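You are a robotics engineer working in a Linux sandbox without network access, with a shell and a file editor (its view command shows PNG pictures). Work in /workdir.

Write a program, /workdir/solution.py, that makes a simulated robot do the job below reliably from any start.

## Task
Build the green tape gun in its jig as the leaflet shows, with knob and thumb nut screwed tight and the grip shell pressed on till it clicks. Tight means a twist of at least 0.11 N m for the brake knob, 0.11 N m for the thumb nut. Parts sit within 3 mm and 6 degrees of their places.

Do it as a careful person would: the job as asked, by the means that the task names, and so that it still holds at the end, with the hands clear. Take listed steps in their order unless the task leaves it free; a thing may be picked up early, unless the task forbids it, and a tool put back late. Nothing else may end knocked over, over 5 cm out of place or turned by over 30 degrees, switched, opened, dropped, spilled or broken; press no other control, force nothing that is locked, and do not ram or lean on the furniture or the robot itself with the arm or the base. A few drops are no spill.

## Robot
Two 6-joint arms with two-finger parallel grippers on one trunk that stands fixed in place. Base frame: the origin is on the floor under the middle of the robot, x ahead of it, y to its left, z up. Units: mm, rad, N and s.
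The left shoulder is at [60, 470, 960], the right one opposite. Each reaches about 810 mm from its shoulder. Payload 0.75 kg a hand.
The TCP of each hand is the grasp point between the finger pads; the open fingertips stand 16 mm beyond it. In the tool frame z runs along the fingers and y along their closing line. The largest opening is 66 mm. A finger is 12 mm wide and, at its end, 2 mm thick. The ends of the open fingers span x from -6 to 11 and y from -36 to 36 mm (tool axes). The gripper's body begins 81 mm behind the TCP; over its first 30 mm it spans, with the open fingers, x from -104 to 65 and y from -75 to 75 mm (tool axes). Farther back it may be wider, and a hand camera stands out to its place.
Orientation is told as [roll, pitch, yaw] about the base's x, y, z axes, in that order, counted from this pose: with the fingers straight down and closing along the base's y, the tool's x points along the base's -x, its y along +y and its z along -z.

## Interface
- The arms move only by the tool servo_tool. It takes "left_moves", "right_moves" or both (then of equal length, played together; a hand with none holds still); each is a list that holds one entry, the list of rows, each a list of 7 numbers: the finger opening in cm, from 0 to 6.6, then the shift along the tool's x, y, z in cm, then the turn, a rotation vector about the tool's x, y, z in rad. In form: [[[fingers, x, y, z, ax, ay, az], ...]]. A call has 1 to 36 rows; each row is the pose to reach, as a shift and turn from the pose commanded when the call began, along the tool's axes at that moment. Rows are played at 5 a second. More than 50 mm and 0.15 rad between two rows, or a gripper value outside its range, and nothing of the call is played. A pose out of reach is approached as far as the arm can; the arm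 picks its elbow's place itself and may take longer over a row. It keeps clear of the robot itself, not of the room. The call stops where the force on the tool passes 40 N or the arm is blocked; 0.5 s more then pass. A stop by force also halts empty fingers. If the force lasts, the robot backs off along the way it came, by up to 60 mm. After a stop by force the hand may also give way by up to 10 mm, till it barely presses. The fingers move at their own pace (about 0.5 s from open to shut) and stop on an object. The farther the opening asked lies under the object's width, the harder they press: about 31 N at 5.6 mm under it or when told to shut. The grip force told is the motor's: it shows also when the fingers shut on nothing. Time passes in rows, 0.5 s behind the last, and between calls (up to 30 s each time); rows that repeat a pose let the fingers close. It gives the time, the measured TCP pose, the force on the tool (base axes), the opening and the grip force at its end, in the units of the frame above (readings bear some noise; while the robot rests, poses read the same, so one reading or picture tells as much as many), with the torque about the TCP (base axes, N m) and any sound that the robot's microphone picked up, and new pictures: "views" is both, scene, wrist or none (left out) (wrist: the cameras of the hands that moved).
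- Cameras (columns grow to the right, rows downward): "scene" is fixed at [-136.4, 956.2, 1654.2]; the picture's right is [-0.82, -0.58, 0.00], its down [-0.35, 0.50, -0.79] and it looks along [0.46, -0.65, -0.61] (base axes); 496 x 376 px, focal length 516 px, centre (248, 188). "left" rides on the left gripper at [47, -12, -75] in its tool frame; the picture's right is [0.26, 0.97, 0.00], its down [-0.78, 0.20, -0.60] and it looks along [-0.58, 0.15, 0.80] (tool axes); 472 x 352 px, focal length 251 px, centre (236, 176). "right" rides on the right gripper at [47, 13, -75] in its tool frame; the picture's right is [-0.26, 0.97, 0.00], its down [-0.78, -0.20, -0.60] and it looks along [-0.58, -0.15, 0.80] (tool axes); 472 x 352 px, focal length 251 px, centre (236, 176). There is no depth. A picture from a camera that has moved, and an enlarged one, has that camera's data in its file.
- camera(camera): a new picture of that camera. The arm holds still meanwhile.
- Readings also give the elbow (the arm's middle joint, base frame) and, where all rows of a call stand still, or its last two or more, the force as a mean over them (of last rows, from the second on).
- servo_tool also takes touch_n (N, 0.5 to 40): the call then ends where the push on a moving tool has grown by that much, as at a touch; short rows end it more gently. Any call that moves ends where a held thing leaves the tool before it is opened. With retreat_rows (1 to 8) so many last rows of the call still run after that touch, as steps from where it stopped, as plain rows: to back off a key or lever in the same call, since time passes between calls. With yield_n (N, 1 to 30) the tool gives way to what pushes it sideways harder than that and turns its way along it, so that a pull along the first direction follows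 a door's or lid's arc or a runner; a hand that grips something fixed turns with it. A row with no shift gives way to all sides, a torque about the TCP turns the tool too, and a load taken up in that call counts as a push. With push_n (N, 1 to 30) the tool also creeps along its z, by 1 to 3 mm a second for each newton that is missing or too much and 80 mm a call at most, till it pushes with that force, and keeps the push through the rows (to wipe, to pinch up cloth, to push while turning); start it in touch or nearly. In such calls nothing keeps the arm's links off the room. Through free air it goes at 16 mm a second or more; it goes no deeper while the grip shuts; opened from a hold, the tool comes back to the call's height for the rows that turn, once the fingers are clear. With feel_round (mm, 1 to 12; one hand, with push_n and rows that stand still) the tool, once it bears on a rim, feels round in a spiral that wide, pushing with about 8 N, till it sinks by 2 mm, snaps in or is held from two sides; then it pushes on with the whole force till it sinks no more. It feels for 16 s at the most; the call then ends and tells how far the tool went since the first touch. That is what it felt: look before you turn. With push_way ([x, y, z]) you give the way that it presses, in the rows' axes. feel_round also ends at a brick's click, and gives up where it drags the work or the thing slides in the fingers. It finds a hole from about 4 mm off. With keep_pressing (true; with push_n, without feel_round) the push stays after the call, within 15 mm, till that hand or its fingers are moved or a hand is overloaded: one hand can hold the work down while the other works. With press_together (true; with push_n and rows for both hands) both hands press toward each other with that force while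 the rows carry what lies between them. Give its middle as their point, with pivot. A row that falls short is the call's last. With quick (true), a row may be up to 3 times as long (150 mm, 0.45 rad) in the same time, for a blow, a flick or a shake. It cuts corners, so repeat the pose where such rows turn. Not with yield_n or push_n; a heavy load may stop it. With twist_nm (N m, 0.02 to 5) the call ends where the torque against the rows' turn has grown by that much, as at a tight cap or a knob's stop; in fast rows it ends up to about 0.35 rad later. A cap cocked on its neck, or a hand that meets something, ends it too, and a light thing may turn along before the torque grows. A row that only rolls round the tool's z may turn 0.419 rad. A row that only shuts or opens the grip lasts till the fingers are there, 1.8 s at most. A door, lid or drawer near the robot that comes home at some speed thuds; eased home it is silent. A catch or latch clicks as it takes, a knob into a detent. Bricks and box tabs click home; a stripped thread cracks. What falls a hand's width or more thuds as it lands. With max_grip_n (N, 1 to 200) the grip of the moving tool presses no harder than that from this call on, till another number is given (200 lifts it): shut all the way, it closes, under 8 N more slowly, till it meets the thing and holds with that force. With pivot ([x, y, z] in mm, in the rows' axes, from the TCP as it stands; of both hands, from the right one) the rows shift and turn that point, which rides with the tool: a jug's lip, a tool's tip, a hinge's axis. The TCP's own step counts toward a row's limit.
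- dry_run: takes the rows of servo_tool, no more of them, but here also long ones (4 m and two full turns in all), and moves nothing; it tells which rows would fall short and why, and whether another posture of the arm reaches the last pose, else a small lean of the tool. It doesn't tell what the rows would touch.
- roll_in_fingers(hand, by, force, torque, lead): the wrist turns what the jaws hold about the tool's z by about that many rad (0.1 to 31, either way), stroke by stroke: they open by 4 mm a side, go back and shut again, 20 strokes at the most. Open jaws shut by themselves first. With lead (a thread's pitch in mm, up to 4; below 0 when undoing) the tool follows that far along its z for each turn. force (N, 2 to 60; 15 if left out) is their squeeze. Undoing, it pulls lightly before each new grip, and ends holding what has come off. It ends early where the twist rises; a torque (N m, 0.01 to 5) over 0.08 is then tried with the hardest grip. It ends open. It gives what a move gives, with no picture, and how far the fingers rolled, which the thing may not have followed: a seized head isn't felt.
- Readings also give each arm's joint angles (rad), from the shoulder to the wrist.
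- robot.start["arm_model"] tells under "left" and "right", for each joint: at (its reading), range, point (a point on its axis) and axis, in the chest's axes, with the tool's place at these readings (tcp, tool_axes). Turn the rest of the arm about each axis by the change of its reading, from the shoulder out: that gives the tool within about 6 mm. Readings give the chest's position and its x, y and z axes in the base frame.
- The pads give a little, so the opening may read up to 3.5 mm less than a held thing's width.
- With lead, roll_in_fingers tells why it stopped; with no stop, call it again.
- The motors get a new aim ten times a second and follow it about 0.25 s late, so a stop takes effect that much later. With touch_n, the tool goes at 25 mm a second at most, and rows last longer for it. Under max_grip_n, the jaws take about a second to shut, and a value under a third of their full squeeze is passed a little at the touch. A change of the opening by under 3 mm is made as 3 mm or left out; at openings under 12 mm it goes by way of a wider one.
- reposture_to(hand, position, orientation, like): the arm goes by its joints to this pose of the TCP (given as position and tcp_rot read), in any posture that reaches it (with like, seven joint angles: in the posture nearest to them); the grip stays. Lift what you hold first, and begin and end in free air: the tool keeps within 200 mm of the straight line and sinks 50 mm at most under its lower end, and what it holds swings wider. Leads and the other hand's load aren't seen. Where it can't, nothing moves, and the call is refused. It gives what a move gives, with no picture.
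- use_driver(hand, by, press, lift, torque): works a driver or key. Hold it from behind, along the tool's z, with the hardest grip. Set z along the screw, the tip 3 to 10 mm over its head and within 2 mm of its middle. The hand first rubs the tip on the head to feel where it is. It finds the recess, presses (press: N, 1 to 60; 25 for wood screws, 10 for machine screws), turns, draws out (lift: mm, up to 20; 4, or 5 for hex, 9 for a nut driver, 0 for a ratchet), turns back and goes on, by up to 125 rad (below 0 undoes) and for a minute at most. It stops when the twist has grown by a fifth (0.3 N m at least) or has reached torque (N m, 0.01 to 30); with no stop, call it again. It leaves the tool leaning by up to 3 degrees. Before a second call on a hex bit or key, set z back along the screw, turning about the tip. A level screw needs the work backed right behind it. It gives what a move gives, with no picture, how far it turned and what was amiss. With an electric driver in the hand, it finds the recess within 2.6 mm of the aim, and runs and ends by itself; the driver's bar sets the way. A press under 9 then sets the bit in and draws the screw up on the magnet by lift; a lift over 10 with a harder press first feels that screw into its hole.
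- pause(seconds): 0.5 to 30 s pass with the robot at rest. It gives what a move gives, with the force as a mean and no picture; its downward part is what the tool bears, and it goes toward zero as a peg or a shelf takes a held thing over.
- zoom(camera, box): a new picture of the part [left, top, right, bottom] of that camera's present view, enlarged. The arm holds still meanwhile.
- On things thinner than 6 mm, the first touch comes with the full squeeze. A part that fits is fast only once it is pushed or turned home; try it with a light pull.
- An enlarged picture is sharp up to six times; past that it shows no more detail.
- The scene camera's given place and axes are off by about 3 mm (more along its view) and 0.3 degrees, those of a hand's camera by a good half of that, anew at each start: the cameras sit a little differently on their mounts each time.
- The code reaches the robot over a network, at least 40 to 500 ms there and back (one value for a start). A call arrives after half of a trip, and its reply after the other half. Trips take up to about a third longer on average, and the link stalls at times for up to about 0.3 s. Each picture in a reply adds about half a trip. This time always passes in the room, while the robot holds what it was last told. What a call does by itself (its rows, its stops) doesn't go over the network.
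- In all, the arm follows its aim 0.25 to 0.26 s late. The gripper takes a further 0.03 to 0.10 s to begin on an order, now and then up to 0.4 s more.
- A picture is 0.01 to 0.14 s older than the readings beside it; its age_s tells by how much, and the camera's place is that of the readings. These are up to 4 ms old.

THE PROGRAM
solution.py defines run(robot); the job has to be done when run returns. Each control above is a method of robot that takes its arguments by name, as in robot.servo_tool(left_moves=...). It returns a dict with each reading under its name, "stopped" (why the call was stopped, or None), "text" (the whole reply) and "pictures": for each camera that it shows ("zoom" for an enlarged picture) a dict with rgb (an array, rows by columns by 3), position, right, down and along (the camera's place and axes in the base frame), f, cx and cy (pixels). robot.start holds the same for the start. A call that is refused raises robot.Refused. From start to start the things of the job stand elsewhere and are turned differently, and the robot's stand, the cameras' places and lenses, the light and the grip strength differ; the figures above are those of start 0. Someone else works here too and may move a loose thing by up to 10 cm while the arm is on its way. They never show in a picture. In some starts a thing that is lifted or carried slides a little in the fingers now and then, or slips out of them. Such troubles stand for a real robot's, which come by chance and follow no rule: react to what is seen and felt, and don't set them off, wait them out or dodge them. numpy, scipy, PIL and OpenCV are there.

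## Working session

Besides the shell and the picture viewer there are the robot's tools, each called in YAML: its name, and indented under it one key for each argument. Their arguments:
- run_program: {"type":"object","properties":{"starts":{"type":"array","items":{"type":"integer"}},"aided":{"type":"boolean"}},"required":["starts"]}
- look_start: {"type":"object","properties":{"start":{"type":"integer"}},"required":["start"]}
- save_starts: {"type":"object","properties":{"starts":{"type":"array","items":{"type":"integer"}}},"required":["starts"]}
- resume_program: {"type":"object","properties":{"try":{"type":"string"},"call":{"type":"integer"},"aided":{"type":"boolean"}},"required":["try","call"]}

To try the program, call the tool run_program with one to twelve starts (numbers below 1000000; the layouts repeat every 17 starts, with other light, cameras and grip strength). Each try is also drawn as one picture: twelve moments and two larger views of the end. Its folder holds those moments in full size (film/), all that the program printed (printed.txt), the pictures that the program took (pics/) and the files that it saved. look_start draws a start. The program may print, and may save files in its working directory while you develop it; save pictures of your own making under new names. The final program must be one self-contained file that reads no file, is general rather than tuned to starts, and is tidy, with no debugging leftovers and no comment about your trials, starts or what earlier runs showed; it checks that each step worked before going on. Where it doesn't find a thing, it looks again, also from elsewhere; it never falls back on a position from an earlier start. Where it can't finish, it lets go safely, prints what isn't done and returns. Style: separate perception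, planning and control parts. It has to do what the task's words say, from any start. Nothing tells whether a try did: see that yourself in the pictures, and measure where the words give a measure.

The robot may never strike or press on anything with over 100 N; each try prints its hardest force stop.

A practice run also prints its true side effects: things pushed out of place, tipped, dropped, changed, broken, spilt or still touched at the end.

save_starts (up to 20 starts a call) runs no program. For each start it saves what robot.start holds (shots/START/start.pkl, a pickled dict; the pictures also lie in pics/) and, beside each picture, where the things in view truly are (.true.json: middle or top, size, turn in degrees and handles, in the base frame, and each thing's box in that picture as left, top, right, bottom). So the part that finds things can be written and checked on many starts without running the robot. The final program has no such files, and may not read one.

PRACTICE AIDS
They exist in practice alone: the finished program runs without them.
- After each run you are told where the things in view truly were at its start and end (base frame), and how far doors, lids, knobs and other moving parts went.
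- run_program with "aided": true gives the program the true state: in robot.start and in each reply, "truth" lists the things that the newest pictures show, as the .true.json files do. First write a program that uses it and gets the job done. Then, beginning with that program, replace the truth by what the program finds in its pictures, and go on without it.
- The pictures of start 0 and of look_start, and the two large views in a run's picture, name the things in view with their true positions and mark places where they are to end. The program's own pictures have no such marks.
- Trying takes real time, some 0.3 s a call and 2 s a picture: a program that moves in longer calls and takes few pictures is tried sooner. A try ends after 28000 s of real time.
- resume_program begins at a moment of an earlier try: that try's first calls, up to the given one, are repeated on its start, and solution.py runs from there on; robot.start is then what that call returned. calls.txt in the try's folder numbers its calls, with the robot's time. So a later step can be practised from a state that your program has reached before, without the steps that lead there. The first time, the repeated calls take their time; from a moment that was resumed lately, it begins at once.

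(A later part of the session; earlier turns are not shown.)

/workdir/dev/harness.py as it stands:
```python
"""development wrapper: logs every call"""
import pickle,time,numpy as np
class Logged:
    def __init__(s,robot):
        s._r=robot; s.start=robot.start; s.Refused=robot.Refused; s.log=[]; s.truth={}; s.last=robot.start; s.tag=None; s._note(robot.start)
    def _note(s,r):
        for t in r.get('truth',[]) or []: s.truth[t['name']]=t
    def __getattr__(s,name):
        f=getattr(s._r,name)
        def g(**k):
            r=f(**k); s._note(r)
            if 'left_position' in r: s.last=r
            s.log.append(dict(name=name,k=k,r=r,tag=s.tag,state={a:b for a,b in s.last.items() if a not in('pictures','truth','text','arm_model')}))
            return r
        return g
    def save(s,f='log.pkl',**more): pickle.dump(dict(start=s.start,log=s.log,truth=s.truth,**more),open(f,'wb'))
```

```bash
cd /workdir && head -48 runs/013_start2/printed.txt | cut -c1-200; grep "end " runs/013_start2/printed.txt | sed 's/.*array//' | tr '\n' ' '
```

```text
[140 293s] start  [ 0.5  0.5 -0.5  0.3 -0.3 -0.1] F [ 1.  -0.3  0.9] Tz 0.02 w 41.9  [] (array([46., 76., 82.]), 0, -132.0)
[142 293s] screw knob v22 sup 0.77 at [46.  75.5 83.3] tilt 0.0 truth (array([46., 76., 82.]), 0, -132.0) cam [0. 0.]
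[143 297s] shut  [ 0.9 -0.3  5.9  0.3 -0.4  0.1] F [-3.1  4.8  0.1] Tz -0.04 w 29.3  [] (array([45., 76., 83.]), 0, -132.0)
[144 300s] mid  [ 1.4 -1.3  6.3 -0.7 -0.4 -0. ] F [ 6.5 -5.4 -2.4] Tz 0.04 w 29.3  [] (array([46., 76., 82.]), 0, 168.0)
[145 304s] end  [ 0.3 -1.4  5.  -0.5  0.2 -0.1] F [-6.1  4.4 -1.6] Tz 0.05 w 29.3  [] (array([44., 75., 83.]), 1, 98.0)
[150 318s] start  [ 0.8 -0.5  2.9 -0.3 -0.4  0. ] F [-3.5  4.4  1. ] Tz 0.02 w 42.3  [] (array([45., 76., 82.]), 0, 98.0)
[151 321s] shut  [ 0.4 -0.2  3.9 -0.5 -0.1 -0.1] F [-2.4  1.6  1. ] Tz -0.04 w 29.4  [] (array([45., 76., 82.]), 0, 98.0)
[152 324s] mid  [ 0.7 -0.9  4.  -0.9 -0.2  0.2] F [ 5.3 -3.7 -2.4] Tz 0.02 w 29.4  [] (array([46., 76., 82.]), 0, 38.0)
[153 328s] end  [ 0.3 -0.8  3.7 -0.6  0.6  0.3] F [-6.7  2.4 -3.2] Tz 0.07 w 29.4  [] (array([45., 76., 82.]), 0, -33.0)
[156 337s] start  [ 0.2  0.2  0.1 -0.1 -0.1 -0.2] F [-5.6  8.3  1. ] Tz -0.01 w 42.4  [] (array([45., 76., 82.]), 0, -33.0)
[157 340s] shut  [ 1.2  0.2  8.8 -0.5 -0.5  0.4] F [ 4.8 -5.1  0.1] Tz 0.04 w 29.1  [] (array([45., 76., 82.]), 0, -33.0)
[158 344s] mid  [ 1.2 -1.6  8.6 -0.9 -0.4  0.6] F [ 6.1 -4.5 -3.5] Tz 0.0 w 29.2  [] (array([46., 76., 82.]), 0, -93.0)
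[159 347s] end  [ 1.3 -0.7  4.8 -0.5  0.3  0.5] F [-7.7  4.1 -4.1] Tz 0.05 w 29.3  [] (array([43., 74., 85.]), 2, -162.0)
[162 357s] start  [-0.  -0.2  3.1 -0.3 -0.3  0.1] F [-2.1  2.6 -0.8] Tz -0.01 w 42.3  [] (array([45., 76., 81.]), 0, -163.0)
[164 357s] screw knob v23 sup 0.78 at [45.7 75.5 81.8] tilt 0.0 truth (array([45., 76., 81.]), 0, -163.0) cam [0. 0.]
[165 361s] shut  [-0.7 -0.  -3.1 -0.4  0.2  0. ] F [ 2.8 -4.1  2.7] Tz 0.02 w 29.3  [] (array([46., 76., 81.]), 0, -163.0)
[166 365s] mid  [-0.9 -0.  -3.  -0.3  0.1  0.1] F [ 2.4 -1.8  2.7] Tz -0.01 w 29.3  [] (array([46., 75., 81.]), 0, 137.0)
[167 368s] end  [-0.8 -0.  -2.4 -0.2  0.6  0.4] F [-6.4  3.   0.4] Tz 0.06 w 29.3  [] (array([46., 75., 81.]), 0, 67.0)
[171 380s] start  [-0.3  0.4 -2.7  0.2  0.1 -0.1] F [-1.6  0.6  1.2] Tz 0.04 w 42.3  [] (array([46., 75., 81.]), 0, 67.0)
[172 383s] shut  [ 0.7  0.3  1.8 -0.3 -0.1 -0. ] F [-4.5  4.3  0. ] Tz -0.03 w 29.4  [] (array([46., 76., 81.]), 0, 67.0)
[173 386s] mid  [-0.2 -0.9  1.4 -0.6 -0.1  0.1] F [ 2.1 -1.8 -1.2] Tz 0.02 w 29.4  [] (array([47., 75., 81.]), 1, 7.0)
[174 390s] end  [-0.1 -1.2  0.7 -0.4  0.4  0.7] F [-8.   3.3 -3.1] Tz 0.06 w 29.4  [] (array([45., 75., 82.]), 0, -64.0)
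[179 404s] start  [-0.3  0.4  0.5  0.3  0.2  0.1] F [ 2.8 -1.5  0.8] Tz 0.05 w 42.4  [] (array([45., 75., 81.]), 0, -65.0)
[180 408s] shut  [-0.4 -0.   1.   0.1  0.3 -0. ] F [-1.6  2.2  0.8] Tz -0.03 w 29.0  [] (array([45., 75., 81.]), 0, -65.0)
[181 411s] mid  [-0.4 -0.1  1.1 -0.5 -0.1  0.3] F [ 4.8 -4.  -2.1] Tz 0.0 w 29.0  [] (array([46., 75., 80.]), 0, -125.0)
[182 414s] end  [-0.8  0.2  1.4 -0.4  0.5 -0.1] F [-7.   4.2 -1.9] Tz 0.05 w 29.0  [] (array([46., 75., 80.]), 0, 165.0)
[188 431s] start  [-0.9 -0.  -0.6  0.2  0.2  0.2] F [-1.7  1.4  1. ] Tz -0.04 w 42.0  [] (array([46., 75., 80.]), 0, 165.0)
[190 431s] screw knob v24 sup 0.67 at [46.5 75.3 82.3] tilt 0.0 truth (array([46., 75., 80.]), 0, 165.0) cam [0. 0.]
[191 435s] shut  [ 0.7  0.6  2.6 -0.4 -0.2  0.4] F [-6.3  7.5  0.5] Tz -0.04 w 29.4  [] (array([46., 76., 80.]), 0, 165.0)
[192 438s] mid  [ 0.3 -1.2  2.4 -0.6 -0.2  0.2] F [ 2.1 -1.9 -2.3] Tz 0.04 w 29.4  [] (array([47., 75., 80.]), 1, 105.0)
[193 442s] end  [-0.9 -1.6  3.  -0.5  0.5  0.2] F [-7.9  5.  -2.9] Tz 0.06 w 29.4  [] (array([45., 75., 80.]), 0, 36.0)
[196 452s] start  [-0.4  0.6 -2.3  0.   0.2  0.4] F [-6.8  6.7  0.2] Tz -0.02 w 42.4  [] (array([45., 76., 80.]), 0, 36.0)
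[197 455s] shut  [ 0.3  0.2  4.9 -0.1 -0.1  0.2] F [ 3.  -3.4  0.7] Tz 0.02 w 29.4  [] (array([45., 75., 80.]), 0, 35.0)
[198 458s] mid  [ 0.2 -0.5  4.7 -0.7 -0.2  0.3] F [ 5.1 -3.9 -3.4] Tz 0.04 w 29.4  [] (array([46., 75., 80.]), 0, -25.0)
[199 462s] end  [-0.1 -0.3  3.4 -0.6  0.3  0.5] F [-7.4  3.1 -3.3] Tz 0.1 w 29.4  [] (array([45., 75., 81.]), 1, -95.0)
[203 474s] start  [ 0.1  0.3  1.9 -0.1 -0.2  0.4] F [ 1.2 -0.5  1.5] Tz 0.07 w 42.4  [] (array([46., 76., 79.]), 0, -96.0)
[204 477s] shut  [ 1.6  0.5  9.4 -0.4 -0.4  0.4] F [-1.7  2.4 -0.3] Tz -0.08 w 29.0  [] (array([45., 76., 80.]), 0, -97.0)
[205 480s] mid  [ 2.1 -1.8  9.2 -0.9 -0.3  0.4] F [ 6.  -4.4 -3.3] Tz 0.01 w 29.0  [] (array([45., 76., 79.]), 0, -157.0)
[206 484s] end  [ 0.4 -1.5  6.1 -0.6  0.2  0.5] F [-7.3  3.7 -2.3] Tz 0.01 w 29.1  [] (array([44., 74., 83.]), 2, 133.0)
[212 500s] start  [ 0.5  0.4 -0.3  0.1 -0.1  0.1] F [-1.7  2.4  0.3] Tz 0.03 w 42.1  [] (array([45., 76., 79.]), 0, 133.0)
[214 500s] screw knob v25 sup 0.77 at [45.3 75.5 79.6] tilt 0.0 truth (array([45., 76., 79.]), 0, 133.0) cam [0.2 0.1]
[215 504s] shut  [ 0.2 -0.3  4.3 -0.1 -0.1 -0. ] F [-3.2  5.   0.5] Tz -0.04 w 29.4  [] (array([45., 76., 79.]), 0, 133.0)
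[216 508s] mid  [ 0.3 -0.7  4.4 -0.6  0.   0.1] F [ 7.3 -6.1 -1.8] Tz 0.0 w 29.4  [] (array([46., 76., 79.]), 0, 73.0)
[217 511s] end  [-0.  -0.   2.7 -0.7  0.4  0.4] F [-8.   3.1 -2.5] Tz 0.08 w 29.4  [] (array([45., 75., 81.]), 1, 3.0)
[220 521s] start  [-0.1  1.  -1.   0.1  0.2  0.1] F [-0.3  0.6  0.7] Tz 0.05 w 42.4  [] (array([46., 76., 79.]), 0, 3.0)
[221 524s] shut  [-0.9 -0.2  1.3 -0.2  0.4  0. ] F [ 3.4 -3.2  5.6] Tz 0.07 w 29.3  [] (array([46., 75., 79.]), 0, 2.0)
[222 527s] mid  [-0.5  0.1  1.2 -0.2  0.2  0.4] F [ 7.1 -7.  -2.8] Tz 0.05 w 29.3  [] (array([46., 75., 79.]), 0, -58.0)
[223 531s] end  [-0.3  0.4  1.5 -0.6  0.6 -0.1] F [-8.   3.9 -3.2] Tz 0.02 w 29.3  [] (array([46., 76., 79.]), 0, -128.0)
([44., 75., 83.]), 1, 98.0) ([45., 76., 82.]), 0, -33.0) ([43., 74., 85.]), 2, -162.0) ([46., 75., 81.]), 0, 67.0) ([45., 75., 82.]), 0, -64.0) ([46., 75., 80.]), 0, 165.0) ([45., 75., 80.]), 0, 36.0) ([45., 75., 81.]), 1, -95.0) ([44., 74., 83.]), 2, 133.0) ([45., 75., 81.]), 1, 3.0) ([46., 76., 79.]), 0, -128.0) ([45., 76., 78.]), 0, 101.0) ([45., 75., 78.]), 0, -30.0) ([45., 76., 77.]), 0, -160.0) ([45., 76., 77.]), 0, 69.0) ([45., 76., 77.]), 0, -62.0) ([46., 75., 76.]), 0, -133.0) ([46., 75., 76.]), 0, -133.0) ([46., 75., 76.]), 0, -133.0) ([46., 75., 76.]), 0, -133.0) 
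```

```bash
cd /workdir && wc -l src/*.py dev/drive.py && cat src/00_header.py src/10_geometry.py src/20_shapes.py
```

```text
   17 src/00_header.py
  174 src/10_geometry.py
  159 src/20_shapes.py
  144 src/25_models.py
  313 src/30_fit.py
  295 src/35_search.py
   84 src/40_calibration.py
   92 src/45_scene.py
  246 src/50_planning.py
  141 src/60_control.py
  191 src/80_job.py
   39 dev/drive.py
 1895 total
"""Builds the green tape gun in its jig.

Lengths are in mm.  Everything is planned in the work frame, whose origin is
the middle of the board's top.  The file has five parts: geometry, shapes,
perception, planning and control, followed by the job itself.
"""

import functools
import itertools
from collections import namedtuple

import cv2
import numpy as np
from scipy.ndimage import gaussian_filter1d
from scipy.spatial import cKDTree
from scipy.spatial.transform import Rotation

# ======================================================================
# Geometry: rigid transforms (4 x 4, mm) and the arms' kinematics
# ======================================================================

UP = np.array([0.0, 0.0, 1.0])
TOOL_DOWN = np.diag([-1.0, 1.0, -1.0])


def rigid(rotation=None, shift=None):
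    pose = np.eye(4)
    if rotation is not None:
        pose[:3, :3] = rotation
    if shift is not None:
        pose[:3, 3] = shift
    return pose


def inverse(pose):
    return rigid(pose[:3, :3].T, -pose[:3, :3].T @ pose[:3, 3])


def grid(*axes):
    """Every combination of the values, one to a row."""
    return np.stack(np.meshgrid(*axes, indexing="ij"), -1).reshape(-1, len(axes))


def apply(pose, points):
    return np.asarray(points, float) @ pose[:3, :3].T + pose[:3, 3]


def shifted(pose, shift):
    """The pose, or stack of poses, moved along the outer axes."""
    moved = np.array(pose)
    moved[..., :3, 3] += shift
    return moved


def unit(vectors):
    vectors = np.asarray(vectors, float)
    return vectors / (np.linalg.norm(vectors, axis=-1, keepdims=True) + 1e-12)


def rotation(vector):
    return cv2.Rodrigues(np.asarray(vector, float))[0]


def rotation_vector(matrix):
    return Rotation.from_matrix(matrix[:3, :3]).as_rotvec()


def rot_x(degrees):
    return rotation([np.radians(degrees), 0, 0])


def rot_y(degrees):
    return rotation([0, np.radians(degrees), 0])


def rot_z(degrees):
    return rotation([0, 0, np.radians(degrees)])


def rotation_between(a, b):
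    """The smallest rotation that takes direction a to direction b."""
    a, b = unit(a), unit(b)
    axis = np.cross(a, b)
    if np.linalg.norm(axis) < 1e-9:
        axis = np.cross(a, [0.6, 0.48, 0.64])
    return rotation(unit(axis) * np.arccos(np.clip(a @ b, -1, 1)))


def angle_between(a, b):
    return np.degrees(np.arccos(np.clip(unit(a) @ unit(b), -1, 1)))


def nudged(pose, twist):
    """The pose shifted by twist[:3] and turned about its origin by twist[3:]."""
    return rigid(rotation(twist[3:]) @ pose[:3, :3], pose[:3, 3] + twist[:3])


def difference(pose, origin):
    """The twist with which nudged() takes origin to pose."""
    turn = rotation_vector(pose[:3, :3] @ origin[:3, :3].T)
    return np.concatenate([pose[:3, 3] - origin[:3, 3], turn])


def gap(pose, other):
    """Distance (mm) and angle (degrees) between two poses."""
    twist = difference(pose, other)
    return np.linalg.norm(twist[:3]), np.degrees(np.linalg.norm(twist[3:]))


def blend(first, last, share):
    return nudged(first, share * difference(last, first))


def tool_rotation(heading, lean, roll=0.0):
    """Fingers down, leaned towards the heading, then rolled (degrees)."""
    return rot_z(heading) @ rot_y(-lean) @ TOOL_DOWN @ rot_z(roll)


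def spin(axis, angles):
    """A stack of poses turned about the x (0), y (1) or z (2) axis."""
    angles = np.asarray(angles, float)
    poses = np.tile(np.eye(4), angles.shape + (1, 1))
    i, j = (axis + 1) % 3, (axis + 2) % 3
    poses[..., i, i] = poses[..., j, j] = np.cos(angles)
    poses[..., j, i] = np.sin(angles)
    poses[..., i, j] = -np.sin(angles)
    return poses


class Linkage:
    """One arm's nominal kinematics in the base frame; works on stacks too."""

    UPPER, FORE, HAND = 305.94, 300.0, 199.7
    CRANK = np.arctan2(60.0, 300.0)
    MOVING = [0, 1, 3, 4, 5, 6]

    def __init__(self, side, start):
        model = start["arm_model"][side]
        self.shoulder = np.array(start["chest position"]) + model["point"][1]
        self.low, self.high = np.array(model["range"])[self.MOVING].T
        self.signs = np.array([-1, 1, 1, -1, 1, -1]) if side == "left" else np.ones(6)

    def links(self, joints):
        """Frames at the elbow, at the wrist (before it bends) and at the TCP."""
        a = np.moveaxis(np.asarray(joints) * self.signs, -1, 0)
        upper = rigid(None, self.shoulder) @ spin(2, a[0]) @ spin(1, a[1] + self.CRANK)
        elbow = upper @ rigid(None, UP * self.UPPER) @ spin(1, a[2] - self.CRANK)
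        wrist = elbow @ rigid(None, UP * self.FORE) @ spin(2, a[3])
        return elbow, wrist, wrist @ spin(1, a[4]) @ spin(2, a[5]) @ rigid(None, UP * self.HAND)

    def forward(self, joints):
        return self.links(joints)[2]

    def solve(self, poses, near=None):
        """Joints for the poses, elbow up and the wrist bent the nearer way; NaN where out of reach."""
        wrist = poses[..., :3, 3] - poses[..., :3, 2] * self.HAND - self.shoulder
        span = np.linalg.norm(wrist, axis=-1)
        span = np.where((span < self.UPPER + self.FORE) & (span > 100), span, np.nan)
        yaw = np.arctan2(wrist[..., 1], wrist[..., 0])
        slope = np.arccos(wrist[..., 2] / span)
        spare = (self.UPPER ** 2 - self.FORE ** 2) / span
        upper = slope - np.arccos((span + spare) / (2 * self.UPPER)) - self.CRANK
        fore = slope + np.arccos((span - spare) / (2 * self.FORE))
        turn = spin(1, -fore) @ spin(2, -yaw) @ poses
        twist = np.arctan2(turn[..., 1, 2], turn[..., 0, 2]) * self.signs[3]
        way = np.where(np.cos(twist - (0 if near is None else near[..., 3])) < 0, -1, 1)
        return np.stack([yaw, upper, fore - upper,
                         np.arctan2(way * turn[..., 1, 2], way * turn[..., 0, 2]),
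                         way * np.arccos(np.clip(turn[..., 2, 2], -1, 1)),
                         np.arctan2(way * turn[..., 2, 1], -way * turn[..., 2, 0])], -1) * self.signs

    def room(self, joints):
        """Radians left to a limit or a straight elbow."""
        low = np.maximum(self.low, [-np.inf, -np.inf, self.CRANK + 0.16, -np.inf, -np.inf, -np.inf])
        return np.nan_to_num(np.minimum(joints - low, self.high - joints).min(-1), nan=-1.0)

    def loads(self, joints):
        """Levers (m) of the elbow, wrist and hand about each joint that gravity loads."""
        elbow, wrist, tool = self.links(joints)
        hinge = elbow[..., :3, 1]
        moment = np.cross(UP, tool[..., :3, 2]) * self.HAND / 1000
        fore = (np.cross(UP, elbow[..., :3, 2]) * hinge).sum(-1) * self.FORE / 1000
        upper = (np.cross(UP, elbow[..., :3, 3] - self.shoulder) * hinge).sum(-1) / 1000
        hand = (moment * hinge).sum(-1)
        roll = (moment * wrist[..., :3, 2]).sum(-1) * self.signs[3]
        bend = (moment * wrist[..., :3, 1]).sum(-1)
        none = np.zeros_like(upper)
        return np.stack([none, 1.4 * upper + fore + 0.4 * hand, fore + 0.4 * hand,
                         0.4 * roll, 0.4 * bend, none], -1)


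# ======================================================================
# Shapes: solids, meshes and the models of everything in the job
# ======================================================================


COLOUR_NAMES = ("open", "wood", "blue", "plate", "steel", "green", "black", "red", "card",
                "felt", "rubber", "white", "yellow", "brass", "finger", "hole", "paper")


class Solid:
    """Rings of equally many corners, joined into a closed surface."""

    def __init__(self, rings, colours, drawn=True):
        self.rings = np.array(rings, float)
        bands = len(self.rings) + 1
        self.colours = [colours] * bands if isinstance(colours, str) else colours
        self.drawn = drawn

    def moved(self, pose):
        return Solid(apply(pose, self.rings), self.colours, self.drawn)


def circle(radius, centre=(0, 0), sides=24):
    turn = np.arange(sides) * 2 * np.pi / sides
    return np.c_[np.cos(turn), np.sin(turn)] * radius + centre


def rectangle(length, width, centre=(0, 0), degrees=0.0):
    corners = np.array([[1, 1], [-1, 1], [-1, -1], [1, -1]]) * [length, width] / 2
    return corners @ rot_z(degrees)[:2, :2].T + centre


def rounded(outline, radii, steps=4):
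    """A polygon with its corners replaced by arcs."""
    outline = np.asarray(outline, float)
    points = []
    for i, radius in enumerate(np.broadcast_to(radii, len(outline))):
        corner = outline[i]
        if radius == 0:
            points.append(corner)
            continue
        back = unit(outline[i - 1] - corner)
        ahead = unit(outline[(i + 1) % len(outline)] - corner)
        half = np.arccos(back @ ahead) / 2
        centre = corner + unit(back + ahead) * radius / np.sin(half)
        first = corner + back * radius / np.tan(half) - centre
        last = corner + ahead * radius / np.tan(half) - centre
        for share in np.linspace(0, 1, steps + 1):
            points.append(centre + radius * unit(first + share * (last - first)))
    return np.array(points)


def level(outline, z):
    return np.c_[outline, np.full(len(outline), float(z))]


def prism(outline, bottom, top, colour, drawn=True):
    """An anticlockwise outline, extruded along z."""
    return Solid([level(outline, bottom), level(outline, top)], colour, drawn)


def lathe(profile, colours, centre=(0, 0), sides=24, drawn=True):
    """A profile of (radius, z) points, from the underside round to the top."""
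    return Solid([level(circle(r, centre, sides), z) for r, z in profile], colours, drawn)


def decal(outline, z, colour, facing=1):
    """A flat mark on a face: a hole, a label or an inlay."""
    return Solid([level(outline[::facing], z + 0.05 * facing)], colour)


class Mesh:
    """Triangles for occlusion and colour, and points along every edge."""

    CREASE = np.cos(np.radians(38))

    def __init__(self, solids, spacing=1.5):
        corners, triangles, colours, edges, normals, sides = [], [], [], [], [], []
        for solid in solids:
            self._add(solid, corners, triangles, colours, edges, normals, sides)
        self.corners = np.array(corners)
        self.triangles = np.array(triangles)
        self.colours = np.array([COLOUR_NAMES.index(c) for c in colours])
        self.edges = np.array(edges, int).reshape(-1, 2)
        spans = np.diff(self.corners[self.edges], axis=1)[:, 0]
        counts = np.ceil(np.linalg.norm(spans, axis=1) / spacing - 1e-6).astype(int)
        self.edge_of = np.repeat(np.arange(len(counts)), counts)
        share = (np.arange(counts.sum()) - (np.cumsum(counts) - counts)[self.edge_of] + 0.5) / counts[self.edge_of]
        self.points = (self.corners[self.edges[self.edge_of, 0]]
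                       + spans[self.edge_of] * share[:, None])
        self.spacing = spacing
        self.directions = unit(spans)
        self.tangents = self.directions[self.edge_of]
        self.normals = np.array(normals).reshape(-1, 2, 3)
        self.creased = (self.normals[:, 0] * self.normals[:, 1]).sum(1) < self.CREASE
        self.creased |= np.array([first != second for first, second in sides], bool)
        low, high = self.corners.min(0), self.corners.max(0)
        self.centre, self.radius = (low + high) / 2, np.linalg.norm(high - low) / 2

    def edges_facing(self, eye):
        """Indices of the points on outlines and on creases that face the eye."""
        sight = unit(eye - self.corners[self.edges[:, 0]])
        facing = (self.normals * sight[:, None]).sum(2)
        shown = (facing[:, 0] * facing[:, 1] < 0) | (self.creased & (facing.min(1) > 0.08))
        shown &= np.abs((self.directions * sight).sum(1)) < 0.97
        return np.flatnonzero(shown[self.edge_of])

    def surface(self, spacing):
        """Points spread over the faces, with their normals and colours."""
        a, b, c = self.corners[self.triangles].transpose(1, 0, 2)
        normals = np.cross(b - a, c - a)
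        areas = np.cumsum(np.linalg.norm(normals, axis=1)) / 2
        faces = np.searchsorted(areas, np.arange(0.5, areas[-1] / spacing ** 2) * spacing ** 2)
        u, v = (np.arange(len(faces))[:, None] * [0.7548777, 0.5698403] % 1).T[:, :, None]
        points = a[faces] + np.sqrt(u) * ((b - a)[faces] + v * (c - b)[faces])
        return points, unit(normals[faces]), self.colours[faces]

    def cloud(self):
        """Points all over the body, close enough together to test for clearance."""
        return np.r_[self.corners, self.points, self.surface(np.clip(self.radius / 25, 1.5, 6))[0]]

    @staticmethod
    def _add(solid, corners, triangles, colours, edges, normals, sides):
        rings = solid.rings
        count, size = rings.shape[:2]
        index = len(corners) + np.arange(count * size).reshape(count, size)
        after = np.roll(index, -1, axis=1)
        corners.extend(rings.reshape(-1, 3))
        following = np.roll(rings, -1, axis=1)
        caps = unit(np.cross(rings, following).sum(1))
        faces = unit(np.cross(following[1:] - rings[:-1], rings[1:] - following[:-1]))
        below = -caps[0] if count > 1 else caps[0]
        faces = np.concatenate([np.tile(below, (1, size, 1)), faces, np.tile(caps[-1], (1, size, 1))])
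        for ring, colour, order in ((-1, solid.colours[-1], 1), (0, solid.colours[0], -1))[:count]:
            if colour != "open":
                corners.append(rings[ring].mean(0))
                triangles.extend((len(corners) - 1, *(a, b)[::order])
                                 for a, b in zip(index[ring], after[ring]))
                colours.extend([colour] * size)
        for k, i in itertools.product(range(count), range(size)):
            band = k + 1 < count
            if band:
                triangles.append((index[k, i], after[k, i], after[k + 1, i]))
                triangles.append((index[k, i], after[k + 1, i], index[k + 1, i]))
                colours.extend([solid.colours[k + 1]] * 2)
            if not solid.drawn:
                continue
            pair = (solid.colours[k], solid.colours[k + 1]) if count > 1 else (solid.colours[0], "open")
            if count == 1 or "open" not in pair:
                edges.append((index[k, i], after[k, i]))
                normals.append((faces[k, i], faces[k + 1, i]))
                sides.append(pair)
            if band:
                edges.append((index[k, i], index[k + 1, i]))
                normals.append((faces[k + 1, i - 1], faces[k + 1, i]))
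                sides.append((solid.colours[k + 1],) * 2)
```

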